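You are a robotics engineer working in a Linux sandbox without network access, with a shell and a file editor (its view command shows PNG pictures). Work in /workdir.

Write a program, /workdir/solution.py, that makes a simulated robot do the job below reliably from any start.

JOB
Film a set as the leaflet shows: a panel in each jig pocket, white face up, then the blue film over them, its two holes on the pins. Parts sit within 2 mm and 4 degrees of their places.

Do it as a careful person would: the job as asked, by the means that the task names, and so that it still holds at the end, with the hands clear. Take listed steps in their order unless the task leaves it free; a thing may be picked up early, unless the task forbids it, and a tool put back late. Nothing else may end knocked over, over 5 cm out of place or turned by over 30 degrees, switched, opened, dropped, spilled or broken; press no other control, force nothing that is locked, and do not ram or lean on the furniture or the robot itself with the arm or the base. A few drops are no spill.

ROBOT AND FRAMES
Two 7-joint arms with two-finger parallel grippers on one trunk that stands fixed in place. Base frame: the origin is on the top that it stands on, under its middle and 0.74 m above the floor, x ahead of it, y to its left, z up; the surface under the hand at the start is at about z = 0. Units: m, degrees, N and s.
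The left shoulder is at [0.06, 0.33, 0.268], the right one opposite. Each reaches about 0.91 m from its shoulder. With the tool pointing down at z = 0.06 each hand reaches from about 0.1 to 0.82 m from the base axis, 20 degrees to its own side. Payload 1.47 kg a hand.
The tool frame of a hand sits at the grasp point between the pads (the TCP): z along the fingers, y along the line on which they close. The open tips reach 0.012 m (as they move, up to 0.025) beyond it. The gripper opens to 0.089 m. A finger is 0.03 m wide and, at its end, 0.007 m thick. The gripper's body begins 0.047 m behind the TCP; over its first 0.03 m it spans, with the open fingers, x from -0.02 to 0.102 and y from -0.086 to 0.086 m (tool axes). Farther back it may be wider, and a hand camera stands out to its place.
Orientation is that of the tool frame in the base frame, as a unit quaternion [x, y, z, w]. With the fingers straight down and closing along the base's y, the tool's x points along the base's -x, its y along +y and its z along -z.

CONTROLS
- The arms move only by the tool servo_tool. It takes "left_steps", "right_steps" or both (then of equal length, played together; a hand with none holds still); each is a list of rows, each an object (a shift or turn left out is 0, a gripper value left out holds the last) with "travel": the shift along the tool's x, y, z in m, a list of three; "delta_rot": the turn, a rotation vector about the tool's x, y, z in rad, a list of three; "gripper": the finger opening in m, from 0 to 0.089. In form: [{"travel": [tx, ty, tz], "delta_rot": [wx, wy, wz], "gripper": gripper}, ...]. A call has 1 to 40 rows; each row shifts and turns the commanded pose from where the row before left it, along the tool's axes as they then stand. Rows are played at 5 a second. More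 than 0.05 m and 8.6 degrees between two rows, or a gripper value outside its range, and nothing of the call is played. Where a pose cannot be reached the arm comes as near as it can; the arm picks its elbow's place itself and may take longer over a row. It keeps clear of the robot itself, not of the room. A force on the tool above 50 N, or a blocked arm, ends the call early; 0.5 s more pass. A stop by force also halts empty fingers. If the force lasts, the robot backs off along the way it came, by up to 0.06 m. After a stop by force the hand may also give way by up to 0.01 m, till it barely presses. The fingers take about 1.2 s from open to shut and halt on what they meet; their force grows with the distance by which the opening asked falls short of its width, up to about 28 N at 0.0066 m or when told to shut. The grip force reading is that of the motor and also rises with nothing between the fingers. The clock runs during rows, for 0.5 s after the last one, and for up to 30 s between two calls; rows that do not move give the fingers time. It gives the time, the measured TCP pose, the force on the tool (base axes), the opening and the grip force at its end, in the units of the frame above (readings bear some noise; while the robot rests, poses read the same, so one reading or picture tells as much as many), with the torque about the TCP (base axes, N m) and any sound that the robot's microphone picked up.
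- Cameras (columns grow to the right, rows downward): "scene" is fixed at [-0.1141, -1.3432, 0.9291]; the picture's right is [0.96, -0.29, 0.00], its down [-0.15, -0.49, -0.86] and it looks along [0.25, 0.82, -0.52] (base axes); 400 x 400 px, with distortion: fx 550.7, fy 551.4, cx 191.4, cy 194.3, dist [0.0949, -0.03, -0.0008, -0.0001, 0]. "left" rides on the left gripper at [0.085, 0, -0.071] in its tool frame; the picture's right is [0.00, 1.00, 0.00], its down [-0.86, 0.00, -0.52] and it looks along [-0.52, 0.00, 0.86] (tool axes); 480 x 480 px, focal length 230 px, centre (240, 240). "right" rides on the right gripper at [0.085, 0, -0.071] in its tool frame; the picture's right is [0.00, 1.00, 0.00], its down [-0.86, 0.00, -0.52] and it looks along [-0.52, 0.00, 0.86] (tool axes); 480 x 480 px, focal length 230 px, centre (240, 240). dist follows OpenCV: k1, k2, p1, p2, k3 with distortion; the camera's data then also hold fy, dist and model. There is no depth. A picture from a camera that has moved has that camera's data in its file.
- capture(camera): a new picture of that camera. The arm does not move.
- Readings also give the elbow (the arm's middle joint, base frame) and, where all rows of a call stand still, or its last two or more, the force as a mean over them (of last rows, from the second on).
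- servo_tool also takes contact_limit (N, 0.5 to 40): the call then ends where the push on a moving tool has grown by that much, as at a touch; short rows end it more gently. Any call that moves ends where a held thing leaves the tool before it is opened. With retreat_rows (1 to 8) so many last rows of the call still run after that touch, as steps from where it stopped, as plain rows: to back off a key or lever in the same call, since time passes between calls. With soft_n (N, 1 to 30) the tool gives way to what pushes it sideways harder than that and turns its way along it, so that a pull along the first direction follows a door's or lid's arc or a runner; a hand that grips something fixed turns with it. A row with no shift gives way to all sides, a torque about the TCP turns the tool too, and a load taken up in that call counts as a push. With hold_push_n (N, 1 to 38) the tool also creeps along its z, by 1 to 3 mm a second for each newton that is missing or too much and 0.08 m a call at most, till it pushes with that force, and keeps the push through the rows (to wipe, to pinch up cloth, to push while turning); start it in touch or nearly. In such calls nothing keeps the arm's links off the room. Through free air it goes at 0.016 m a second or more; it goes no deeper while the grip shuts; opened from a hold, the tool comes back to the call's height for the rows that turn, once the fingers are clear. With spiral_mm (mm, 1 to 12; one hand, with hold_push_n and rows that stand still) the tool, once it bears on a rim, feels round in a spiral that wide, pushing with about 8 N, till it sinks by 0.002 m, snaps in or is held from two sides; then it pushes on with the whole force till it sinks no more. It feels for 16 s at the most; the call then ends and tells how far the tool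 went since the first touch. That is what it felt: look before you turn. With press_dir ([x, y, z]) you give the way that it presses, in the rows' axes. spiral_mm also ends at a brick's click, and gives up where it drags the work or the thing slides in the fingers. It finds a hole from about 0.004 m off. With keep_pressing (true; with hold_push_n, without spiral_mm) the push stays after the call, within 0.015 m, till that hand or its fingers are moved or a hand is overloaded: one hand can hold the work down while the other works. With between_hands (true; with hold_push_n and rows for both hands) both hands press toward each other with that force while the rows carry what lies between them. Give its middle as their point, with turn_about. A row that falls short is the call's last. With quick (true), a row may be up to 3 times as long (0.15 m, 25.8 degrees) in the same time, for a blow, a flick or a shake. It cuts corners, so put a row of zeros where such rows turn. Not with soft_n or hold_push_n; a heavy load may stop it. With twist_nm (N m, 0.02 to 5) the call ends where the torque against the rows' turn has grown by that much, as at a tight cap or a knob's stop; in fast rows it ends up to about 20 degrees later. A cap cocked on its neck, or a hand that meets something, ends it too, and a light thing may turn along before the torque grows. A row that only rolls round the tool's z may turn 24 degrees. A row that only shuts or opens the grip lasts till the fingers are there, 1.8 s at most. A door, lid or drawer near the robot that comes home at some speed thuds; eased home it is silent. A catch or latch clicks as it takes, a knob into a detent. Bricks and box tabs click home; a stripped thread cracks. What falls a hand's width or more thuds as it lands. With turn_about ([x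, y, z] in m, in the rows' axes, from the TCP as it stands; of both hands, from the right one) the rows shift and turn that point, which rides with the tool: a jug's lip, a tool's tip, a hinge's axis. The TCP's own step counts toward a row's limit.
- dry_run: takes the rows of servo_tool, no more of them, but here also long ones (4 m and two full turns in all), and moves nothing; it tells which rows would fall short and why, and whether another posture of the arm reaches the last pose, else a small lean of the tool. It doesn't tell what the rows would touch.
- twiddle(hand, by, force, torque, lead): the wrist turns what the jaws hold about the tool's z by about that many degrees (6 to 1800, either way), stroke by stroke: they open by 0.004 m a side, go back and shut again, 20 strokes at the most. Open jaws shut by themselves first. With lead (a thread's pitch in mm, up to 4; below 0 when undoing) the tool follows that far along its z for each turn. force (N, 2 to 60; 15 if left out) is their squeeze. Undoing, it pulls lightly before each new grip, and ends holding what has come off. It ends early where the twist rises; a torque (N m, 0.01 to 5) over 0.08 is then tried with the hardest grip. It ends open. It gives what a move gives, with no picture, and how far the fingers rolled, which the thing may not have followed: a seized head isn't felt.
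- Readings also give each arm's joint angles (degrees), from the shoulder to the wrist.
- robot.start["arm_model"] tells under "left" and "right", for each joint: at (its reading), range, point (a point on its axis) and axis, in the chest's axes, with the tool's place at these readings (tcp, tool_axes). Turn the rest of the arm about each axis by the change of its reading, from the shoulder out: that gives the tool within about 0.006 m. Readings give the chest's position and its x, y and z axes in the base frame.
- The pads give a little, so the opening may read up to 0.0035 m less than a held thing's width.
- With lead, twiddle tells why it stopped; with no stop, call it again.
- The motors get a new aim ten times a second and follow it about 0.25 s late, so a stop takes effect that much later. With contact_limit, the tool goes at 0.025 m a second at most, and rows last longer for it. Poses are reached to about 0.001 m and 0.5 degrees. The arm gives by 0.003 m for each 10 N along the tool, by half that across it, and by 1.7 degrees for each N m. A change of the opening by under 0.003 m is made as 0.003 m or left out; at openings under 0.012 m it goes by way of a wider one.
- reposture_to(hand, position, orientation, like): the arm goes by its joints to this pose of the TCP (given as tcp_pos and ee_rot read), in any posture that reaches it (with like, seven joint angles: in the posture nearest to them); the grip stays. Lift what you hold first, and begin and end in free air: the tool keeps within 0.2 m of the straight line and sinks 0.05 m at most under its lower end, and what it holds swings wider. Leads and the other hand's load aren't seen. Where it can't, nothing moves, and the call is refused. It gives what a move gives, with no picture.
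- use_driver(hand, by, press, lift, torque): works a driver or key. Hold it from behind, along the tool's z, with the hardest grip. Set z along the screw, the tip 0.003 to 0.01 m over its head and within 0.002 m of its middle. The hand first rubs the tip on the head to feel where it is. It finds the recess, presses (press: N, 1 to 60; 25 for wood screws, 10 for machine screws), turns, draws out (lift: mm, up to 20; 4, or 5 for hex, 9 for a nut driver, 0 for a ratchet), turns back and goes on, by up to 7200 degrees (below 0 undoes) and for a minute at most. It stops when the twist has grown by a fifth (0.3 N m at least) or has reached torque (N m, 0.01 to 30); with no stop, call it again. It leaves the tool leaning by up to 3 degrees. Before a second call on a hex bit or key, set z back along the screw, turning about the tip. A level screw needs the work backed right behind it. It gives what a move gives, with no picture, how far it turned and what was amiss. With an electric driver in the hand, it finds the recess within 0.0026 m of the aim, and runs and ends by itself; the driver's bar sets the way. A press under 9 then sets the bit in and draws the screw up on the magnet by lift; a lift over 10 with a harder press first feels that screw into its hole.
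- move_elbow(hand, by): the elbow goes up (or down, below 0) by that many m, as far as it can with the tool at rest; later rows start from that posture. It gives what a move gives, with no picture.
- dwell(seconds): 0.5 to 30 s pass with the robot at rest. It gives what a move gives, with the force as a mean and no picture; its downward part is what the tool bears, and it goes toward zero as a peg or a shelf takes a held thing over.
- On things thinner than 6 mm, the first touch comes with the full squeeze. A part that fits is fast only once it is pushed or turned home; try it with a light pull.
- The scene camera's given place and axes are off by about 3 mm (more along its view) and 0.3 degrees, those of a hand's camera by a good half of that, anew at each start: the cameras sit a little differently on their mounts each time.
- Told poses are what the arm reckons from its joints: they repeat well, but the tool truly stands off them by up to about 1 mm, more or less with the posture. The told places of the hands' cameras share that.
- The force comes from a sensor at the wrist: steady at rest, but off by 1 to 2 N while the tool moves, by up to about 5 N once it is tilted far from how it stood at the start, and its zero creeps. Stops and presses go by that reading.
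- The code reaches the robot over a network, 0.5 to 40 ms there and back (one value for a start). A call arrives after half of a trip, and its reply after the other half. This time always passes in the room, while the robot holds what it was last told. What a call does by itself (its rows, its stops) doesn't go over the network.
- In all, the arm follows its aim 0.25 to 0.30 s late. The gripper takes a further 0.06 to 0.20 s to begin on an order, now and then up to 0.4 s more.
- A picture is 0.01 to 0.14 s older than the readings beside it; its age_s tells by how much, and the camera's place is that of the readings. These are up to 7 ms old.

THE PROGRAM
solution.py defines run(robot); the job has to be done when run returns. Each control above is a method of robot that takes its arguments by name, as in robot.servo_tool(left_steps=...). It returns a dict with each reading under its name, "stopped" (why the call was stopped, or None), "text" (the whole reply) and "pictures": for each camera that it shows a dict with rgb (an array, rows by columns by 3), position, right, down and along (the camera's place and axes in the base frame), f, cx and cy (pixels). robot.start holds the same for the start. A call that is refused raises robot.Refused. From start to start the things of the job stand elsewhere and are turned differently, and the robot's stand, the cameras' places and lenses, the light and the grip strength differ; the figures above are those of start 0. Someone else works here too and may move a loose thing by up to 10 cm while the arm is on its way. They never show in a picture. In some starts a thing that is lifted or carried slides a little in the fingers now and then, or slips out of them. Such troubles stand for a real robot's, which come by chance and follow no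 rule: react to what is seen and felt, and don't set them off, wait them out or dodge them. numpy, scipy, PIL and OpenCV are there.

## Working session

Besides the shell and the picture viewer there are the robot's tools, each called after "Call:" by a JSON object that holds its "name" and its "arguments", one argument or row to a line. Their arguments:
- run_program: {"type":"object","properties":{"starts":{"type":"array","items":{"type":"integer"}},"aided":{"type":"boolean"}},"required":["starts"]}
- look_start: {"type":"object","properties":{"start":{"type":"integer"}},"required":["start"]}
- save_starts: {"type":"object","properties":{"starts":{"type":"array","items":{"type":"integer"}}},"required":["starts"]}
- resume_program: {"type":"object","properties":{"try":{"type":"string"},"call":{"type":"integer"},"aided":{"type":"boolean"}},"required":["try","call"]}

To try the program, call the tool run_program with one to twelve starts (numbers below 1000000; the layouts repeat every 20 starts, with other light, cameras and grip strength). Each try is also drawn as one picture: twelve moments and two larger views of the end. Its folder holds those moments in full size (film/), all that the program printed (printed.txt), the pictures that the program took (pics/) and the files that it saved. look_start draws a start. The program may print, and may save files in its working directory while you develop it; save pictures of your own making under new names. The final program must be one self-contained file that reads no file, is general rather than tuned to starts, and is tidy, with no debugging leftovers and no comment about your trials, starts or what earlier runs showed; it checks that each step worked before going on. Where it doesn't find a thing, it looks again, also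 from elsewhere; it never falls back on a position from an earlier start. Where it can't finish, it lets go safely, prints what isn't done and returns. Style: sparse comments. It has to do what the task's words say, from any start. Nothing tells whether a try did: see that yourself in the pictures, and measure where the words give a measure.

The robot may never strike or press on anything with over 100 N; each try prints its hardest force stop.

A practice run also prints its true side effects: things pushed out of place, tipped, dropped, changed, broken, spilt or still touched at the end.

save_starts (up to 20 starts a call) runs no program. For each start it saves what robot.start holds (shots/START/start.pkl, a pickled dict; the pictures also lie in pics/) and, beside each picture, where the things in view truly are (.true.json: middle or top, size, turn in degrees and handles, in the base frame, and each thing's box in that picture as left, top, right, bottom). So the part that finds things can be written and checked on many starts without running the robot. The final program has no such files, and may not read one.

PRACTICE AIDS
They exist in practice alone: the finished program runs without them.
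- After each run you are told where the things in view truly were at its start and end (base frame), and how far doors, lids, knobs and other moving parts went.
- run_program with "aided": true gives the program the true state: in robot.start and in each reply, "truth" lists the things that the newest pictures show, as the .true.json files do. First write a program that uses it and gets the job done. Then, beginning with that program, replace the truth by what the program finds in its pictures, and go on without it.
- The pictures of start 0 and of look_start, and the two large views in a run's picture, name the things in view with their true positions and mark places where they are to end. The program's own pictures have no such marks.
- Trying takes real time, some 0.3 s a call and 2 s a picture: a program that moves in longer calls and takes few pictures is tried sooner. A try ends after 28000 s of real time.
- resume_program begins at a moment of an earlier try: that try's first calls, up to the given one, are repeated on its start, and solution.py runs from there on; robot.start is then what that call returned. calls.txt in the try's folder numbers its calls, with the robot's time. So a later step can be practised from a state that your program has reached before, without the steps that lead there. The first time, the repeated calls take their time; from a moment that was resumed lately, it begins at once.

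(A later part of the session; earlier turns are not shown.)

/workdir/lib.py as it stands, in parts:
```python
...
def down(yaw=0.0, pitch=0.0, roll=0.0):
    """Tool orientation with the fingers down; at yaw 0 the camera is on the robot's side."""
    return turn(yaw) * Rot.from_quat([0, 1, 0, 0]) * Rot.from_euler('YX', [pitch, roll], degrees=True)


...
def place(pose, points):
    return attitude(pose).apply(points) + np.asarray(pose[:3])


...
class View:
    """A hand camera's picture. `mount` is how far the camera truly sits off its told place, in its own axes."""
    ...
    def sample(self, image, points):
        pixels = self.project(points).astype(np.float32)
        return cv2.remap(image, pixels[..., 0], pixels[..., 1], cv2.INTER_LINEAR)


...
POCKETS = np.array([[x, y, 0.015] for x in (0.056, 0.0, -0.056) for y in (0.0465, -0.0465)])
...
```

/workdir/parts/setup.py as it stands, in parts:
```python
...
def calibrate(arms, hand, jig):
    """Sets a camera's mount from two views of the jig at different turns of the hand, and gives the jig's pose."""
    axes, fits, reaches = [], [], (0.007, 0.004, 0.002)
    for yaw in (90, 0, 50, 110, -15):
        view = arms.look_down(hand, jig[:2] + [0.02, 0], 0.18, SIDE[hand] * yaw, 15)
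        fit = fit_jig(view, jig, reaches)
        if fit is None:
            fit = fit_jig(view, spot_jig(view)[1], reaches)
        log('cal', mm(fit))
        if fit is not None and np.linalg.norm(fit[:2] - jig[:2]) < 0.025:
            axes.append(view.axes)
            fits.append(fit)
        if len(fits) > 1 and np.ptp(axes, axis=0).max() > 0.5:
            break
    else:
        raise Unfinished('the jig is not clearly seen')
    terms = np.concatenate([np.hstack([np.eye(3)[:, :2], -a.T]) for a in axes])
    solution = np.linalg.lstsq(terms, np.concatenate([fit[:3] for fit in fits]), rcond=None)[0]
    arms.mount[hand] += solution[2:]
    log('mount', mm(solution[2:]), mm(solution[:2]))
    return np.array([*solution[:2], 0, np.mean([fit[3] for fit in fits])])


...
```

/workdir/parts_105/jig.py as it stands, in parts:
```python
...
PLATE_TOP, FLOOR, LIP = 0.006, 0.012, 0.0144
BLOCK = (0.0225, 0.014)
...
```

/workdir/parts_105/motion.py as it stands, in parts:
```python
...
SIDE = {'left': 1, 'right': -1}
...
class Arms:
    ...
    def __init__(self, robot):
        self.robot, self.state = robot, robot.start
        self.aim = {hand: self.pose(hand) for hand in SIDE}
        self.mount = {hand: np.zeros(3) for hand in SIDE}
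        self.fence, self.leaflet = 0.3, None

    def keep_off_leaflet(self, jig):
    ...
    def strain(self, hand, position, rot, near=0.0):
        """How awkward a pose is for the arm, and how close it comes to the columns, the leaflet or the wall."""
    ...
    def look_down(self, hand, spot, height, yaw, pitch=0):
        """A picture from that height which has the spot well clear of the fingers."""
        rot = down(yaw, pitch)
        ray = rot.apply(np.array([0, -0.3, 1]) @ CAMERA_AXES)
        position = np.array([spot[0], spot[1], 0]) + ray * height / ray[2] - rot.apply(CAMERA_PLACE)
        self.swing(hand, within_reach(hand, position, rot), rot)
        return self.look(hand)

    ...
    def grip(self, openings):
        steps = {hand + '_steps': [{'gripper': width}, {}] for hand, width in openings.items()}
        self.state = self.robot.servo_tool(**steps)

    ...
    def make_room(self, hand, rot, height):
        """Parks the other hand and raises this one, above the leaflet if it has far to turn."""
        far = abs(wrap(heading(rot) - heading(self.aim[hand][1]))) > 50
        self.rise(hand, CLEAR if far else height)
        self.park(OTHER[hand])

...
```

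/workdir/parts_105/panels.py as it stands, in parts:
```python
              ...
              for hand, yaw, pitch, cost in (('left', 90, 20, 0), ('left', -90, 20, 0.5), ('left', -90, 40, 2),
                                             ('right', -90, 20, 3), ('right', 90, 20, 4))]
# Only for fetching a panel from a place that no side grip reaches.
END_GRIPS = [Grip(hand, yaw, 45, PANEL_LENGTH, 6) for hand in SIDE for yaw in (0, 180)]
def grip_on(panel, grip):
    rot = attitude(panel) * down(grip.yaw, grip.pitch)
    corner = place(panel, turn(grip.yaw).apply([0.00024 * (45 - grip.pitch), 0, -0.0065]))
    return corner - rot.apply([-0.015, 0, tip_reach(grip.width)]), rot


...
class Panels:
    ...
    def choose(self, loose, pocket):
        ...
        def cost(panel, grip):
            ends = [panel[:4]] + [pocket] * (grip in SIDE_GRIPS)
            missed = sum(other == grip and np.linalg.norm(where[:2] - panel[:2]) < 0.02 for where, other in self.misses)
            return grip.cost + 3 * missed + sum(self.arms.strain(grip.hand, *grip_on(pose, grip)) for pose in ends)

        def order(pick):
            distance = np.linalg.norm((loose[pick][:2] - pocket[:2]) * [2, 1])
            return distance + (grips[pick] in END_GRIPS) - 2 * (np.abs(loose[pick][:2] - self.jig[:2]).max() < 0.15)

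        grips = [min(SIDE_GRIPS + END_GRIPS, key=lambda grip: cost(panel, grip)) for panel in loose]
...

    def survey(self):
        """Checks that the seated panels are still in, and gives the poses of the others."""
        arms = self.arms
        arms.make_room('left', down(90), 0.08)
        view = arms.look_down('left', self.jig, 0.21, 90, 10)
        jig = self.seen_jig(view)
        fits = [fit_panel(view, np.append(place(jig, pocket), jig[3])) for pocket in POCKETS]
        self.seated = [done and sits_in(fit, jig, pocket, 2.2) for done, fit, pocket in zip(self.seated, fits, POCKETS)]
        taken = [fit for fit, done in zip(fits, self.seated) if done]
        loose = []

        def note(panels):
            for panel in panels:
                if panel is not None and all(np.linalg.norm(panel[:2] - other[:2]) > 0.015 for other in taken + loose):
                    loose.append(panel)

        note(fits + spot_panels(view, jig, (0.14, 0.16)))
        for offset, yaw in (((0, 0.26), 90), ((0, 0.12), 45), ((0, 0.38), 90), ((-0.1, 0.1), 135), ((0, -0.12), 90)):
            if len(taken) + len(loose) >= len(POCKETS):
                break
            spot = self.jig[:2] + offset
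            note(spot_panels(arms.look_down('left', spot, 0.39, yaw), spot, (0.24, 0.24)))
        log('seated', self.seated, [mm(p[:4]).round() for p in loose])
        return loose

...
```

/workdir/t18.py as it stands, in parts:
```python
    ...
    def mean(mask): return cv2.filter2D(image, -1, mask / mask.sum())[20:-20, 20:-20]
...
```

```bash
cd /workdir && cat parts/view.py parts/jig.py
```

```text
"""Lays six light panels into the jig's pockets, then the blue film over them on the jig's pins."""
import itertools
from collections import namedtuple

import cv2
import numpy as np
from scipy.ndimage import gaussian_filter1d
from scipy.optimize import least_squares
from scipy.spatial.transform import Rotation as Rot

UP = np.array([0.0, 0.0, 1.0])
CAMERA_PLACE = np.array([0.085, 0.0, -0.071])
CAMERA_AXES = np.array([[0, 1, 0], [-0.8563, 0, -0.5165], [-0.5165, 0, 0.8563]])


def turn(yaw):
    return Rot.from_euler('z', yaw, degrees=True)


def down(yaw=0.0, pitch=0.0, roll=0.0):
    """Tool orientation with the fingers down; at yaw 0 the camera is on the robot's side."""
    return turn(yaw) * Rot.from_quat([0, 1, 0, 0]) * Rot.from_euler('YX', [pitch, roll], degrees=True)


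def wrap(angle, period=360.0):
    return (angle + period / 2) % period - period / 2


def attitude(pose):
    """A pose is (x, y, z, yaw), with two tilts after that if the thing isn't level."""
    return Rot.from_euler('ZYX', [*pose[3:], 0, 0][:3], degrees=True)


def place(pose, points):
    return attitude(pose).apply(points) + np.asarray(pose[:3])


def pose_of(position, rot):
    return np.concatenate([position, rot.as_euler('ZYX', degrees=True)])


def tip_reach(opening):
    """How far the fingertips stand out beyond the TCP."""
    return np.sqrt(0.0539 ** 2 - (opening / 2 - 0.0095) ** 2) - 0.0287


def box_corners(xs, ys, zs):
    return np.array([[x, y, z] for x in xs for y in ys for z in zs], float)


class View:
    """A hand camera's picture. `mount` is how far the camera truly sits off its told place, in its own axes."""

    def __init__(self, pic, tool, opening, mount):
        self.rgb = np.ascontiguousarray(pic['rgb'][:, :, :3])
        self.grey = self.rgb.min(axis=2).astype(np.float32)
        _, green, blue = cv2.split(cv2.GaussianBlur(self.rgb.astype(np.float32), (0, 0), 0.7))
        self.blue = np.clip((blue - green) / (blue + 10), 0.02, 0.18) / 0.16 - 0.125
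        self.f, self.centre = pic['f'], np.array([pic['cx'], pic['cy']]) - 0.5
        self.axes = np.array([pic['right'], pic['down'], pic['along']], float)
        self.pos = pic['position'] + mount @ self.axes
        self.tcp, self.rot = tool
        self.free = self.unhidden(opening)

    def project(self, points):
        local = (np.asarray(points) - self.pos) @ self.axes.T
        return self.centre + self.f * local[..., :2] / np.maximum(local[..., 2:], 1e-4)

    def ray(self, pixel):
        flat = (np.asarray(pixel, float) - self.centre) / self.f
        return np.concatenate([flat, np.ones_like(flat[..., :1])], axis=-1) @ self.axes

    def on_plane(self, pixel, z):
        ray = self.ray(pixel)
        return self.pos + ray * (z - self.pos[2]) / np.minimum(ray[..., 2:], -1e-3)

    def outline(self, points):
        """Mask of the pixels that the convex hull of some points covers."""
        mask = np.zeros(self.grey.shape, np.uint8)
        hull = cv2.convexHull(np.clip(self.project(points), -5000, 5000).round().astype(np.int32))
        return cv2.fillConvexPoly(mask, hull, 1) > 0

    def unhidden(self, opening):
        half, tip = opening / 2, tip_reach(opening)
        hidden = np.zeros(self.grey.shape, bool)
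        hidden[392:] = True
        for side in (-1, 1):
            for ys, zs in (((half - 0.003, half + 0.010), (tip - 0.05, tip + 0.002)),
                           ((half - 0.003, half + 0.016), (tip - 0.05, tip - 0.015)),
                           ((half - 0.003, half + 0.024), (tip - 0.06, tip - 0.035)),
                           ((half, 0.09), (tip - 0.075, tip - 0.055))):
                part = box_corners((-0.017, 0.018), side * np.array(ys), zs)
                hidden |= self.outline(self.tcp + self.rot.apply(part))
        return (~hidden).astype(np.float32)

    def sample(self, image, points):
        pixels = self.project(points).astype(np.float32)
        return cv2.remap(image, pixels[..., 0], pixels[..., 1], cv2.INTER_LINEAR)


class Grid:
    """A level raster in the base frame: rows run along its x, columns along its y."""

    def __init__(self, pose, half, cell):
        self.pose, self.cell = np.array(pose, float), cell
        self.middle = np.round(np.array(half) / cell)
        rows, cols = np.indices((2 * self.middle + 1).astype(int))
        self.points = self.at(rows.ravel(), cols.ravel()).reshape(*rows.shape, 3)

    def at(self, row, col):
        return place(self.pose, np.stack([row - self.middle[0], col - self.middle[1], 0 * row], axis=-1) * self.cell)


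def edge_pixels(view, points, along):
    """Pixels of points on edges, and the picture's direction across each edge."""
    pixels = view.project(points)
    tangent = view.project(points + along * 0.001) - pixels
    return pixels, tangent[:, ::-1] * [1, -1] / (np.linalg.norm(tangent, axis=1, keepdims=True) + 1e-9)


def find_edges(view, image, points, normals, reach, least, free=None):
    """Seeks a fall in brightness along each normal: which have one, its pixel and its direction there."""
    count = 31
    offsets = np.linspace(-reach, reach, count)
    lines = points[:, None] + normals[:, None] * offsets[None, :, None]
    along = np.cross(normals, UP)[:, None] * 0.0008
    profile = np.mean([view.sample(image, lines + k * along) for k in (-1, 0, 1)], axis=0)
    seen = view.sample(view.free if free is None else free, lines).min(axis=1) > 0.99
    fall = -gaussian_filter1d(profile, 1.5, axis=1, order=1, mode='nearest')
    peak = fall.argmax(axis=1)
    weight = np.maximum(fall - 0.5 * fall.max(axis=1, keepdims=True), 0) + 1e-9
    weight *= np.abs(np.arange(count) - peak[:, None]) <= 6
    found = points + normals * (weight @ offsets / weight.sum(axis=1))[:, None]
    good = seen & (peak > 1) & (peak < count - 2) & (profile[:, :4].mean(axis=1) - profile[:, -4:].mean(axis=1) > least)
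    return good, *edge_pixels(view, found, np.cross(normals, UP))


def rectangle_edges(half_x, half_y, margin, spacing):
    """Points along the four sides of a level rectangle, with their outward normals."""
    points, normals = [], []
    for axis, (out, length) in enumerate(((half_x, half_y), (half_y, half_x))):
        for side in (-1, 1):
            for s in np.linspace(margin - length, length - margin, int(2 * (length - margin) / spacing) + 1):
                point, normal = np.zeros(3), np.zeros(3)
                point[axis], point[1 - axis], normal[axis] = side * out, s, side
                points.append(point)
                normals.append(normal)
    return np.array(points), np.array(normals)


# The jig: x runs away from the robot, z from the table. Each pocket is two lipped blocks.
POCKETS = np.array([[x, y, 0.015] for x in (0.056, 0.0, -0.056) for y in (0.0465, -0.0465)])
PLATE_TOP, FLOOR, LIP = 0.006, 0.012, 0.0144
BLOCK = (0.0225, 0.014)
PANEL_WIDTH, PANEL_LENGTH, FACE = 0.038, 0.077, (0.0179, 0.0374)


def jig_edges():
    points, normals, tops = [], [], []
    for pocket in POCKETS:
        for side in (-1, 1):
            p, n = rectangle_edges(*BLOCK, 0.004, 0.004)
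            points.append(p + [pocket[0], pocket[1] + side * 2 * BLOCK[1], 0])
            normals.append(n)
            tops.append(np.where(n[:, 1] == -side, FLOOR, LIP))
    return np.concatenate(points), np.concatenate(normals), np.concatenate(tops)


def match(grid, image, seen, template):
    """Best correlation of a template with the seen part of a raster, and where its middle then lies."""
    def total(values, weights):
        return cv2.filter2D(values * seen, -1, weights.astype(np.float32), borderType=cv2.BORDER_CONSTANT)

    whole = np.ones_like(template)
    count = np.maximum(total(1, whole), 1)
    mean, level = total(image, whole) / count, total(1, template) / count
    spread = (total(image ** 2, whole) / count - mean ** 2) * (total(1, template ** 2) / count - level ** 2)
    score = (total(image, template) / count - mean * level) / np.sqrt(np.maximum(spread, 1e-4)) * count / whole.size
    row, col = np.unravel_index(score.argmax(), score.shape)
    return score[row, col], grid.at(row, col)


def mosaic(views, grid, channel):
    """Mean of a channel of some views on a raster, and where any of them sees it."""
    weights = [(view.sample(view.free, grid.points) > 0.99).astype(np.float32) for view in views]
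    total = sum(view.sample(channel(view), grid.points) * w for view, w in zip(views, weights))
    return total / np.maximum(sum(weights), 1), np.minimum(sum(weights), 1)


def spot_jig(view):
    """Rough pose of the jig from the pattern of its pale blocks, with the score of that pattern."""
    best = (-1, None)
    brightness = np.log(view.rgb[:, :, 2].astype(np.float32) + 20)
    u, v = np.meshgrid(np.arange(-44, 45) * 0.002, np.arange(-48, 49) * 0.002, indexing='ij')
    off_u, off_v = (np.abs(wrap(u, 0.056)), np.abs(np.abs(np.abs(v) - 0.0465) - 0.028))
    template = 1.0 * ((off_u < BLOCK[0]) & (off_v < BLOCK[1]))
    for yaw in sorted(range(-24, 25, 4), key=abs):
        grid = Grid((0.32, -0.03, FLOOR, yaw), (0.3, 0.45), 0.002)
        image, seen = mosaic([view], grid, lambda view: brightness)
        score, middle = match(grid, image, seen, template)
        if score > best[0]:
            best = (score, np.array([middle[0], middle[1], 0.0, yaw]))
    return best


def fit_jig(view, pose, reaches=(0.003, 0.002), hidden=None):
    """The jig's pose as this view has it, or None."""
    points, normals, tops = jig_edges()
    free = view.free if hidden is None else view.free * ~hidden
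    pose = np.array(pose, float)
    for reach in reaches:
        outward = turn(pose[3]).apply(normals)
        facing = ((view.pos - place(pose, points)) * outward).sum(axis=1) > 0
        points[:, 2] = np.where(facing, PLATE_TOP, tops)
        good, pixels, across = find_edges(view, view.grey, place(pose, points), outward, reach, 18, free)
        if min((good & (normals[:, axis] != 0)).sum() for axis in (0, 1)) < 15:
            return None
        fit = least_squares(lambda q: ((view.project(place(q, points)) - pixels) * across).sum(axis=1)[good],
                            pose, loss='cauchy', f_scale=0.4, x_scale=[0.001, 0.001, 0.001, 1])
        pose = fit.x
    return pose if np.median(np.abs(fit.fun)) < 0.6 and abs(pose[2]) < 0.008 else None


def spot_panels(view, middle, half):
    """Poses of the white panel faces in a patch of the table."""
    grid = Grid((middle[0], middle[1], POCKETS[0, 2], 0), half, 0.001)
    image, seen = mosaic([view], grid, lambda view: view.grey)
    found = []
    for level in (0.62, 0.8, 0.9):
        white = ((image > level * np.percentile(image[seen > 0], 99)) & (seen > 0)).astype(np.uint8)
        white = cv2.morphologyEx(white, cv2.MORPH_OPEN, np.ones((5, 5), np.uint8))
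        for contour in cv2.findContours(white, cv2.RETR_EXTERNAL, cv2.CHAIN_APPROX_SIMPLE)[0]:
            (col, row), (width, length), angle = cv2.minAreaRect(contour)
            if width > length:
                width, length, angle = length, width, angle + 90
            if 30 < width < 45 and 64 < length < 86 and cv2.contourArea(contour) > 0.85 * width * length:
                pose = np.append(grid.at(row, col), wrap(90 - angle, 180))
                if all(np.linalg.norm(pose[:2] - other[:2]) > 0.02 for other in found):
                    found.append(pose)
    return found


def face_edges(view, points, normals, along, reach):
    """The first step down in brightness on the way out over a panel's rim."""
    step, lag = np.linalg.norm(points.mean(axis=0) - view.pos) / view.f / 3, 8
    offsets = np.arange(-reach - lag * step, reach, step)
    lines = points[:, None] + normals[:, None] * offsets[None, :, None]
    profile = np.mean([view.sample(view.grey, lines + k * 3 * step * along[:, None]) for k in range(-3, 4)], axis=0) + 1
    margin = profile[:, lag:] / profile[:, :-lag] - 0.91
    first, rows = (margin < 0).argmax(axis=1), np.arange(len(points))
    before, after = margin[rows, first - 1], margin[rows, first]
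    found = points + normals * (offsets[lag + first] + step * after / np.maximum(before - after, 1e-6))[:, None]
    return first > 0, *edge_pixels(view, found, along)


def fit_face(view, pose, reaches, firm):
    """Pose of a panel's white face, or None; `firm` weighs the height given, per mm."""
    points, normals = rectangle_edges(*FACE, 0.004, 0.002)
    given = np.array([*pose, 0, 0][:6], float)
    q = np.append(given, 0.0)
    for reach in reaches:
        rot = attitude(q[:6])
        along = rot.apply(np.cross(normals, UP))
        good, pixels, across = face_edges(view, place(q[:6], points), rot.apply(normals), along, reach)
        if good.sum() < 30:
            return None

        def misfit(q):
            error = view.project(place(q[:6], points[good] + normals[good] * q[6])) - pixels[good]
            return np.concatenate([(error * across[good]).sum(axis=1),
                                   [(q[2] - given[2]) * 1000 * firm, q[6] * 3000], (q[4:6] - given[4:]) * 0.1])

        fit = least_squares(misfit, q, loss='soft_l1' if reach > 0.004 else 'cauchy', f_scale=0.5,
                            x_scale=[0.001, 0.001, 0.001, 1, 1, 1, 0.001])
        q = fit.x
    close = np.zeros(len(points), bool)
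    close[good] = np.abs(fit.fun[:-4]) < 0.9
    sides = sorted(close[(normals == side).all(axis=1)].mean() for side in np.unique(normals, axis=0))
    middle = view.sample(view.grey, place(q[:6], np.outer(np.linspace(-0.033, 0.033, 17), [0, 1, 0]))[None])[0]
    even = np.abs(np.diff(np.log(middle + 1))).max() < 0.3
    tilted = np.abs(q[4:6] - given[4:]).max() > 2.5
    return q[:6] if sides[0] > (0.55 if tilted else 0.25) and sides[1] > 0.4 and even else None


def fit_panel(view, pose, firm=0.15):
    """Seeks a panel close to a pose first, so that a pocket's rim isn't taken for its own."""
    fit = fit_face(view, pose, (0.003, 0.002, 0.0012), firm)
    return fit_face(view, pose, (0.011, 0.005, 0.003, 0.0015), firm) if fit is None else fit
```

```bash
cd /workdir && cat > t29.py <<'E'
import cv2, glob, numpy as np, re
seen={}
for d in sorted(glob.glob('runs/*_start*')):
    s=int(d.split('start')[1])
    if s in seen: continue
    try:
        r=[]
        for h in ('left','right'):
            im=cv2.imread(f'{d}/pics/000_{h}.png').astype(float)
            r.append(im[440:470,180:300].mean())
        seen[s]=(r,d)
    except Exception as e: pass
print(len(seen))
for i,h in enumerate(('left','right')):
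    v=sorted((round(r[i]),s) for s,(r,d) in seen.items())
    print(h,'low',v[:8],'high',v[-22:], 'median', v[len(v)//2])
E
python t29.py
```

```text
139
left low [(107, 47), (135, 8), (137, 33), (137, 69), (137, 111), (138, 76), (138, 116), (141, 93)] high [(204, 28), (207, 19), (208, 1), (208, 117), (209, 39), (209, 45), (209, 133), (212, 83), (213, 20), (213, 60), (213, 64), (213, 79), (213, 137), (217, 50), (217, 78), (218, 31), (219, 30), (219, 99), (220, 121), (229, 4), (230, 65), (254, 139)] median (177, 115)
right low [(108, 131), (124, 26), (131, 133), (138, 73), (143, 114), (144, 33), (145, 35), (145, 68)] high [(197, 7), (199, 6), (199, 30), (200, 25), (201, 50), (203, 128), (204, 139), (206, 105), (208, 1), (208, 77), (209, 115), (210, 37), (215, 65), (215, 118), (215, 138), (217, 121), (218, 3), (220, 66), (222, 14), (226, 137), (235, 20), (240, 76)] median (175, 92)
```

```bash
cd /workdir && cat > t30.py <<'E'
import glob, pickle, numpy as np
from lib import *
JIG={0:(.35,-.17),1:(.35,-.02),2:(.35,-.07),3:(.35,-.17),4:(.35,.13),5:(.35,-.17),6:(.35,-.02),7:(.35,.13),8:(.3,-.22),9:(.3,-.07),10:(.3,-.12),11:(.35,.03),12:(.35,-.17),13:(.35,.03),14:(.25,-.02),15:(.35,-.07),16:(.35,.03),17:(.3,-.12),18:(.35,-.17),19:(.25,-.07)}
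out={}
for d in sorted(glob.glob('runs/*_start*'))[::-1]:
    s=int(d.split('start')[1])
    if s in out: continue
    r=[]
    for h in ('left','right'):
        fs=sorted(glob.glob(f'{d}/v*_{h}_calibrate.pkl'))
        if not fs: break
        pic,op,mount,tool=pickle.load(open(fs[0],'rb'))
        v=View(pic,tool,op,mount)
        pts=place([*JIG[s%20],0,0], np.concatenate([POCKETS+[0,k*0.028,-0.003] for k in (-1,1)]))
        r.append(round(float(np.median(v.sample(v.grey,pts[None])))))
    if len(r)==2: out[s]=r
print(len(out))
for i in (0,1): print(sorted(((r[i],s) for s,r in out.items()),reverse=True)[:16], np.median([r[i] for r in out.values()]))
E
python t30.py
```

```text
63
[(255, 139), (219, 91), (196, 65), (193, 99), (187, 77), (185, 19), (184, 50), (180, 56), (179, 4), (175, 51), (175, 9), (174, 83), (174, 53), (174, 41), (173, 16), (172, 72)] 158.0
[(228, 91), (206, 76), (195, 139), (194, 99), (193, 14), (193, 7), (183, 9), (181, 65), (175, 51), (173, 74), (173, 62), (173, 57), (173, 13), (171, 19), (170, 3), (169, 83)] 154.0
```

```bash
cd /workdir && python - <<'E'
def sub(f, old, new):
    s=open(f).read(); assert s.count(old)==1, (f, old, s.count(old)); open(f,'w').write(s.replace(old,new))
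sub('parts/jig.py', '''def spot_panels(view, middle, half):''', '''def blocks_look_white(view, jig):
    """True if a picture of the empty jig is so bright that a panel wouldn't stand out from its pocket."""
    middles = [POCKETS + [0, side * 2 * BLOCK[1], FLOOR - POCKETS[0, 2]] for side in (-1, 1)]
    return np.median(view.sample(view.grey, place(jig, np.concatenate(middles))[None])) > 235


def spot_panels(view, middle, half):''')
sub('parts/motion.py', '''        self.fence, self.leaflet = 0.3, None
''', '''        self.dazzled = dict.fromkeys(SIDE, False)
        self.fence, self.leaflet = 0.3, None
''')
sub('parts/setup.py', '''            axes.append(view.axes)
''', '''            arms.dazzled[hand] |= blocks_look_white(view, fit)
            axes.append(view.axes)
''')
sub('parts/panels.py', "('right', -90, 20, 3), ('right', 90, 20, 4))]", "('right', -90, 20, 3), ('right', 90, 20, 4), ('right', 90, 40, 5))]")
sub('parts/panels.py', '''            return grip.cost + 3 * missed + sum(self.arms.strain(grip.hand, *grip_on(pose, grip)) for pose in ends)
''', '''            strain = sum(self.arms.strain(grip.hand, *grip_on(pose, grip)) for pose in ends)
            return grip.cost + 3 * missed + strain + 10 * self.arms.dazzled[grip.hand]
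''')
sub('parts/panels.py', '''            return distance + (grips[pick] in END_GRIPS) - 2 * (np.abs(loose[pick][:2] - self.jig[:2]).max() < 0.15)
''', '''            return distance + (grips[pick] in END_GRIPS) - 2 * self.on_jig(loose[pick])
''')
sub('parts/panels.py', '''    def survey(self):
        """Checks that the seated panels are still in, and gives the poses of the others."""
        arms = self.arms
        arms.make_room('left', down(90), 0.08)
        view = arms.look_down('left', self.jig, 0.21, 90, 10)
''', '''    def on_jig(self, panel):
        return np.abs(panel[:2] - self.jig[:2]).max() < 0.15

    def survey(self):
        """Checks that the seated panels are still in, and gives the poses of the others."""
        arms = self.arms
        hand = min(SIDE, key=arms.dazzled.get)
        arms.make_room(hand, down(SIDE[hand] * 90), 0.08)
        view = arms.look_down(hand, self.jig, 0.21, SIDE[hand] * 90, 10)
''')
sub('parts/panels.py', '''            note(spot_panels(arms.look_down('left', spot, 0.39, yaw), spot, (0.24, 0.24)))
''', '''            arms.make_room('left', arms.aim['left'][1], 0.08)
            found = spot_panels(arms.look_down('left', spot, 0.39, yaw), spot, (0.24, 0.24))
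            note(panel for panel in found if hand == 'left' or not self.on_jig(panel))
''')
E
sed -i "s/            arms.make_room('left', arms.aim\['left'\]\[1\], 0.08)/            arms.park('right')/" parts/panels.py; bash build.sh
```

```text
(no output)
```

Call:
{"name": "run_program", "arguments": {
  "starts": [139]
}}

```text
start 139: the program crashed; ended at 241 s after 189 calls; force stops 2, the hardest at 89 N; side effects: none; picture: runs/110_start139/film.png
truly, at the start (base frame, m): framed light panel middle [0.328, 0.244, 0.014], turned -88.0 degrees; framed light panel middle [0.317, 0.149, 0.014], turned -90.0 degrees; framed light panel middle [0.249, 0.252, 0.014], turned -92.0 degrees; framed light panel middle [0.261, 0.154, 0.014], turned -93.0 degrees; framed light panel middle [0.186, 0.246, 0.014], turned -93.0 degrees; framed light panel middle [0.176, 0.148, 0.014], turned -82.0 degrees; blue tabbed film middle [-0.013, -0.539, 0.013], turned -34.0 degrees; filming leaflet middle [0.488, -0.019, 0.133], turned -86.0 degrees
truly, at the end (base frame, m): framed light panel middle [0.328, 0.244, 0.014], turned -88.0 degrees; framed light panel middle [0.305, -0.024, 0.014], turned -90.0 degrees; framed light panel middle [0.25, -0.117, 0.014], turned -90.0 degrees; framed light panel middle [0.306, -0.117, 0.014], turned -90.0 degrees; framed light panel middle [0.186, 0.246, 0.014], turned -93.0 degrees; framed light panel middle [0.25, -0.024, 0.014], turned -90.0 degrees; blue tabbed film middle [-0.013, -0.539, 0.013], turned -34.0 degrees; filming leaflet middle [0.488, -0.019, 0.133], turned -86.0 degrees
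the other arm; short by 0.027 m and 2.0 degrees) [71.4, 60.5, 38.4, 10.6, -32.2, 130.8, -171.8]
  [short] right [198.29 189.95 310.  ] 8.1 0.4 (row 1: joint 4, 7 at its end (1 is at the shoulder); short by 0.008 m and 0.0 degrees) [78.0, 63.6, 63.4, -2.6, -62.6, 137.6, -175.6]
Traceback (most recent call last):
  File "solution.py", line 1389, in run
    panels.fill()
    ~~~~~~~~~~~^^
  File "solution.py", line 737, in fill
    loose = loose or self.survey()
                     ~~~~~~~~~~~^^
  File "solution.py", line 804, in survey
    found = spot_panels(arms.look_down('left', spot, 0.39, yaw), spot, (0.24, 0.24))
  File "solution.py", line 236, in spot_panels
    white = ((image > level * np.percentile(image[seen > 0], 99)) & (seen > 0)).astype(np.uint8)
                              ~~~~~~~~~~~~~^^^^^^^^^^^^^^^^^^^^^
IndexError: index -1 is out of bounds for axis 0 with size 0
```

```bash
cd /workdir && grep -v "\[view\]" runs/110_start139/log.txt | grep -v peel | cut -c1-190 | sed -n '12,140p'
```

```text
mount [ 0.66  0.43 -4.5 ] [250.19 -70.07]
pin [250.5  -69.82   0.55   0.1 ]
None
seated [False, False, False, False, False, False] [array([329., 244.,  15.,   2.]), array([318., 149.,  15.,   0.]), array([262., 155.,  15.,  -3.]), array([250., 253.,  15.,  -2.]), array([
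choose [318. 149.  15.   0.] Grip(hand='right', yaw=-90, pitch=20, width=0.038, cost=3) [10.2, 10.7, 12.2, 3.2, 4.2, 8.5, 16.2, 20.7, 6.3, 6.3]
panel [317.69 149.43  15.     0.  ] -> [316.96 149.76  17.07  -0.27   0.34  -0.03]
  down [-0.26 -0.33 -0.48] [ 0.5 -0.1 -0.6]
  held [ -7.66   0.58  20.96  90.34  -1.04 159.83] off [ 0.63 -1.05] [-0.39  1.   -0.3 ] jig [249.18 -70.64  -0.04   0.11]
  held [ -7.83   0.12  21.13  90.26  -0.63 159.59] off [-0.    0.26] [ 0.19 -0.42 -0.3 ] jig [248.94 -70.64  -0.51   0.1 ]
  touch [0.22 0.37 1.04]
  placed (array([-0.52,  0.17,  0.33]), array([ 0.03,  0.67, -0.34])) True
choose [262. 155.  15.  -3.] Grip(hand='right', yaw=-90, pitch=20, width=0.038, cost=3) [12.1, 10.6, 12.5, 3.1, 4.1, 7.1, 16.0, 26.2, 6.0, 6.0]
panel [261.55 154.79  15.    -2.73] -> [260.19 154.12  15.4   -2.59  -0.2   -0.05]
  down [0.32 0.91 0.98] [ 0.5  0.  -0.5]
  LOST
seated [np.True_, False, False, False, False, False] [array([ 302., -115.,   17.,    5.]), array([329., 244.,  15.,   1.]), array([250., 253.,  15.,  -2.]), array([187., 246.,  15.,  -2.]), 
choose [ 302. -115.   17.    5.] Grip(hand='right', yaw=-90, pitch=20, width=0.038, cost=3) [10.1, 10.6, 13.1, 3.1, 4.1, 5.1, 16.0, 16.1, 6.0, 8.9]
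panel [ 302.39 -114.93   16.81    5.28    0.12    1.71] -> [ 302.61 -115.19   17.16    5.33    2.5     1.95]
  down [-0.73  0.47 -1.34] [ 0.6  0.1 -0.3]
  held [ -7.37   0.15  20.08  90.18  -0.66 159.47] off [1.73 0.54] [ 0.24  0.32 -0.34] jig [249.42 -70.28   0.65   0.05]
  held [ -7.26  -0.11  19.84  89.94  -0.15 159.3 ] off [0.05 0.26] [-0.08 -0.43 -0.09] jig [249.17 -70.16   0.7    0.08]
  touch [-0.46 -0.04 -0.54]
  placed (array([-0.4 ,  0.16,  0.12]), array([ 0.45, -0.26, -0.4 ])) True
choose [178. 148.  15.   8.] Grip(hand='right', yaw=-90, pitch=20, width=0.038, cost=3) [31.4, 10.5, 12.0, 3.0, 4.0, 5.1, 16.0, 18.3, 6.0, 6.0]
panel [177.55 148.3   15.     7.77] -> [175.9  147.93  15.77   7.97  -0.74  -0.02]
  down [-0.33  0.4   0.11] [ 0.3  0.  -0.6]
  held [ -7.02  -0.04  22.19  90.1   -0.06 158.2 ] off [-0.29  1.95] [ 0.14  0.38 -1.44] jig [249.56 -70.21  -0.19   0.03]
  held [ -7.89   0.08  22.14  89.88   0.23 157.82] off [-0.15 -0.45] [ 0.17 -0.37  0.07] jig [249.45 -70.27   0.61   0.09]
  touch [-0.04  0.44  0.77]
  placed (array([0.06, 0.37, 2.04]), array([0.3 , 1.19, 0.35])) True
choose [250. 253.  15.  -2.] Grip(hand='right', yaw=-90, pitch=20, width=0.038, cost=3) [17.2, 10.7, 12.0, 4.4, 7.3, 24.6, 16.0, 59.0, 8.3, 6.0]
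panel [249.85 252.63  15.    -1.85] -> [248.86 252.32  16.29  -1.74  -0.06   0.03]
  down [ 0.05  0.31 -0.61] [ 0.3 -0.1 -0.3]
  held [ -7.58   0.12  21.05  90.46  -1.04 159.15] off [0.48 0.96] [ 0.27  1.24 -0.65] jig [249.25 -70.3    0.3    0.06]
  held [ -8.15   0.35  20.8   90.22  -0.38 159.38] off [-0.25 -0.09] [ 0.13 -0.68  0.31] jig [249.3  -70.69   0.31   0.05]
  touch [ 0.57 -0.29  0.64]
  placed (array([0.4 , 0.05, 1.15]), array([0.16, 1.98, 0.06])) True
choose [187. 246.  15.  -2.] Grip(hand='right', yaw=90, pitch=20, width=0.038, cost=4) [37.0, 19.8, 13.4, 8.1, 5.6, 20.0, 17.5, 52.6, 7.6, 6.5]
  [short] right [187.32 246.25 309.95] 38.2 16.2 (row 23: the arm is stretched; short by 0.006 m and 2.0 degrees) [68.2, 55.6, 34.9, 19.3, -26.0, 127.7, -169.9]
  [short] right [187.32 246.25  63.  ] 240.3 15.6 (row 1: the arm would meet the other arm; short by 0.027 m and 2.0 degrees) [71.4, 60.5, 38.4, 10.6, -32.2, 130.8, -171.8]
panel [187.31 246.01  15.    -2.49] -> [186.23 245.6   14.77  -2.79   0.11  -0.23]
  [short] right [198.29 189.95 310.  ] 8.1 0.4 (row 1: joint 4, 7 at its end (1 is at the shoulder); short by 0.008 m and 0.0 degrees) [78.0, 63.6, 63.4, -2.6, -62.6, 137.6, -175.6]
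  [short] right [ 250.19 -125.3   125.32] 372.8 161.8 (row 1: joint 4, 7 at its end (1 is at the shoulder); short by 0.017 m and 6.0 degrees) [78.3, 63.8, 63.2, -3.2, -62.7, 137.7, -175.4]
  [short] right [ 220. -530.  330.] 723.0 160.6 (row 1: joint 4, 7 at its end (1 is at the shoulder); short by 0.03 m and 4.0 degrees) [76.6, 64.8, 45.1, -3.4, -44.6, 137.8, -175.3]
  [short] left [250.19 174.81 319.  ] 175.7 0.2 (row 6: the arm would meet the other arm; short by 0.028 m and 0.0 degrees) [42.7, -60.2, -25.2, 139.5, -21.9, 97.6, -63.4]
seated [np.True_, np.True_, np.True_, np.True_, False, False] [array([329., 244.,  15.,   1.]), array([187., 246.,  15.,  -3.])]
choose [329. 244.  15.   1.] Grip(hand='right', yaw=-90, pitch=20, width=0.038, cost=3) [10.4, 10.9, 12.4, 3.4, 10.0, 28.8, 16.4, 38.1, 15.8, 6.6]
  [short] right [329.07 243.63 308.4 ] 94.5 115.4 (row 7: joint 4 at its end (1 is at the shoulder); short by 0.005 m and 7.0 degrees) [67.2, 59.3, 146.4, -3.3, -130.5, 133.0, -131.7]
  [short] right [329.07 243.63  63.  ] 260.8 114.5 (row 1: joint 4 at its end (1 is at the shoulder); short by 0.014 m and 6.0 degrees) [67.1, 59.4, 146.3, -3.6, -130.3, 132.5, -131.0]
panel [329.06 243.86  15.     1.4 ] -> [327.2  243.24  18.62   1.56  -1.71  -0.37]
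  [short] right [237.04 200.19 310.  ] 10.8 0.4 (row 1: joint 4 at its end (1 is at the shoulder); short by 0.011 m and 0.0 degrees) [66.7, 59.6, 146.5, -2.7, -129.7, 133.3, -130.5]
  [short] right [ 250.19 -125.3   125.32] 381.5 115.7 (row 1: joint 4 at its end (1 is at the shoulder); short by 0.023 m and 6.0 degrees) [66.8, 59.3, 146.3, -3.5, -129.8, 133.0, -130.3]
  [short] right [ 220. -530.  330.] 735.7 115.5 (row 1: joint 4 at its end (1 is at the shoulder); short by 0.031 m and 3.0 degrees) [65.9, 59.3, 145.8, -3.1, -129.5, 133.5, -130.1]
  [short] left [250.19 174.81 319.  ] 203.2 5.3 stopped in row 7 (right hand): the force on the tool passed its limit at 89 N (the reading [-28.6, -49.5, 8.4, 138.7, 9.3, 91.7, -108.9]
seated [np.True_, np.True_, np.True_, np.True_, False, False] [array([334., 247.,  15.,   2.]), array([191., 249.,  15.,  -2.])]
choose [334. 247.  15.   2.] Grip(hand='right', yaw=-90, pitch=20, width=0.038, cost=3) [10.5, 11.0, 12.5, 6.5, 10.8, 30.3, 16.5, 37.4, 17.5, 6.7]
  [short] left [220. 530. 330.] 7.6 2.2  [-33.5, -45.1, -11.9, 135.6, -7.4, 87.8, -133.4]
  [short] right [333.88 247.18 309.7 ] 77.8 112.8 (row 1: joint 4 at its end (1 is at the shoulder); short by 0.006 m and 7.0 degrees) [66.0, 56.9, 154.8, -4.9, -141.9, 129.5, -133.6]
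  [short] right [333.88 247.18  63.  ] 267.8 112.8 (row 1: joint 4 at its end (1 is at the shoulder); short by 0.017 m and 7.0 degrees) [66.0, 56.9, 154.8, -4.9, -141.9, 129.5, -133.6]
panel [333.87 247.42  15.     2.08] -> [328.38 243.31  16.38   1.59  -0.05  -0.49]
  [short] right [ 250.19 -125.3   125.32] 390.5 115.1 (row 1: joint 4 at its end (1 is at the shoulder); short by 0.025 m and 7.0 degrees) [66.0, 56.9, 154.8, -4.9, -141.9, 129.5, -133.6]
  [short] right [ 220. -530.  330.] 744.7 115.8 (row 1: joint 4 at its end (1 is at the shoulder); short by 0.04 m and 3.0 degrees) [66.0, 56.9, 154.8, -4.9, -141.9, 129.5, -133.6]
  [short] left [250.19 174.81 319.  ] 205.9 3.4 stopped in row 7 (right hand): the force on the tool passed its limit at 80 N (the reading [-27.3, -50.8, 7.0, 139.0, 8.5, 91.2, -111.2]
seated [np.True_, np.True_, np.True_, np.True_, False, False] [array([330., 244.,  15.,   2.]), array([188., 247.,  15.,  -3.])]
choose [188. 247.  15.  -3.] Grip(hand='right', yaw=180, pitch=45, width=0.077, cost=6) [36.6, 19.6, 13.4, 7.8, 8.7, 20.2, 17.5, 53.3, 7.6, 6.5]
  [short] right [186.61 246.68 319.4 ] 91.7 153.3 (row 1: joint 4 at its end (1 is at the shoulder); short by 0.003 m and 7.0 degrees) [66.4, 56.0, 153.4, -5.5, -142.7, 128.0, -135.3]
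  [short] right [186.61 246.68  63.  ] 189.1 103.7 (row 7: joint 7 at its end (1 is at the shoulder); short by 0.004 m and 2.0 degrees) [72.4, 70.7, 121.2, 9.5, -126.4, 135.8, -175.7]
panel [187.83 246.62  15.    -2.86] -> [186.33 245.95  17.99  -2.76   0.37  -1.26]
  [short] right [232.72 177.66 310.  ] 65.8 0.5 (row 1: joint 7 at its end (1 is at the shoulder); short by 0.01 m and 0.0 degrees) [73.6, 67.5, 84.7, 6.6, -90.3, 133.7, -175.4]
  [short] right [ 250.19 -125.3   125.32] 350.3 155.2 (row 2: joint 4, 7 at its end (1 is at the shoulder); short by 0.014 m and 5.0 degrees) [77.9, 68.2, 82.6, -3.4, -91.4, 134.0, -174.2]
  [short] right [ 220. -530.  330.] 732.1 153.5 (row 1: joint 4, 7 at its end (1 is at the shoulder); short by 0.031 m and 4.0 degrees) [77.1, 68.1, 82.4, -3.7, -91.2, 134.2, -174.0]
  [short] left [250.19 174.81 319.  ] 244.2 1.5 (row 4: the arm would meet the other arm; short by 0.019 m and 0.0 degrees) [-28.2, -48.5, 5.0, 139.1, 2.4, 88.8, -115.4]
  [short] right [ 220. -530.  330.] 730.8 152.9 (row 1: joint 4, 7 at its end (1 is at the shoulder); short by 0.037 m and 4.0 degrees) [74.3, 63.7, 152.5, -3.8, -160.8, 134.8, -174.3]
  [short] left [239.5   39.24 319.  ] 379.2 44.5 (row 1: the arm would meet the other arm; short by 0.038 m and 5.0 degrees) [-28.1, -48.4, 5.1, 139.0, 2.5, 88.8, -115.2]
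  [short] right [ 220. -530.  330.] 728.3 152.6 (row 1: joint 4, 5, 7 at its end (1 is at the shoulder); short by 0.035 m and 4.0 degrees) [72.9, 63.2, 166.9, -3.8, -174.7, 135.1, -174.2]
  [short] left [250.19 294.81 319.  ] 123.7 1.5 (row 1: the arm would meet the other arm; short by 0.031 m and 0.0 degrees) [-28.0, -48.7, 5.3, 139.2, 2.6, 88.9, -115.0]
  [short] right [ 220. -530.  330.] 726.8 152.2 (row 1: joint 4, 5, 7 at its end (1 is at the shoulder); short by 0.037 m and 4.0 degrees) [72.6, 63.2, 166.7, -3.7, -174.4, 135.3, -174.1]
  [short] left [160.89  19.24 319.  ] 410.9 45.5 (row 1: the arm would meet the other arm; short by 0.036 m and 4.0 degrees) [-27.9, -48.8, 5.5, 139.2, 2.8, 89.0, -114.8]
  [short] right [ 220. -530.  330.] 725.1 152.2 (row 1: joint 4, 5, 7 at its end (1 is at the shoulder); short by 0.035 m and 4.0 degrees) [72.5, 62.7, 166.5, -4.6, -174.4, 134.9, -174.4]
  [short] left [ 250.19 -205.19  319.  ] 616.6 1.4 (row 1: the arm would meet the other arm; short by 0.039 m and 0.0 degrees) [-28.0, -49.0, 5.7, 139.3, 3.0, 89.1, -114.2]
```

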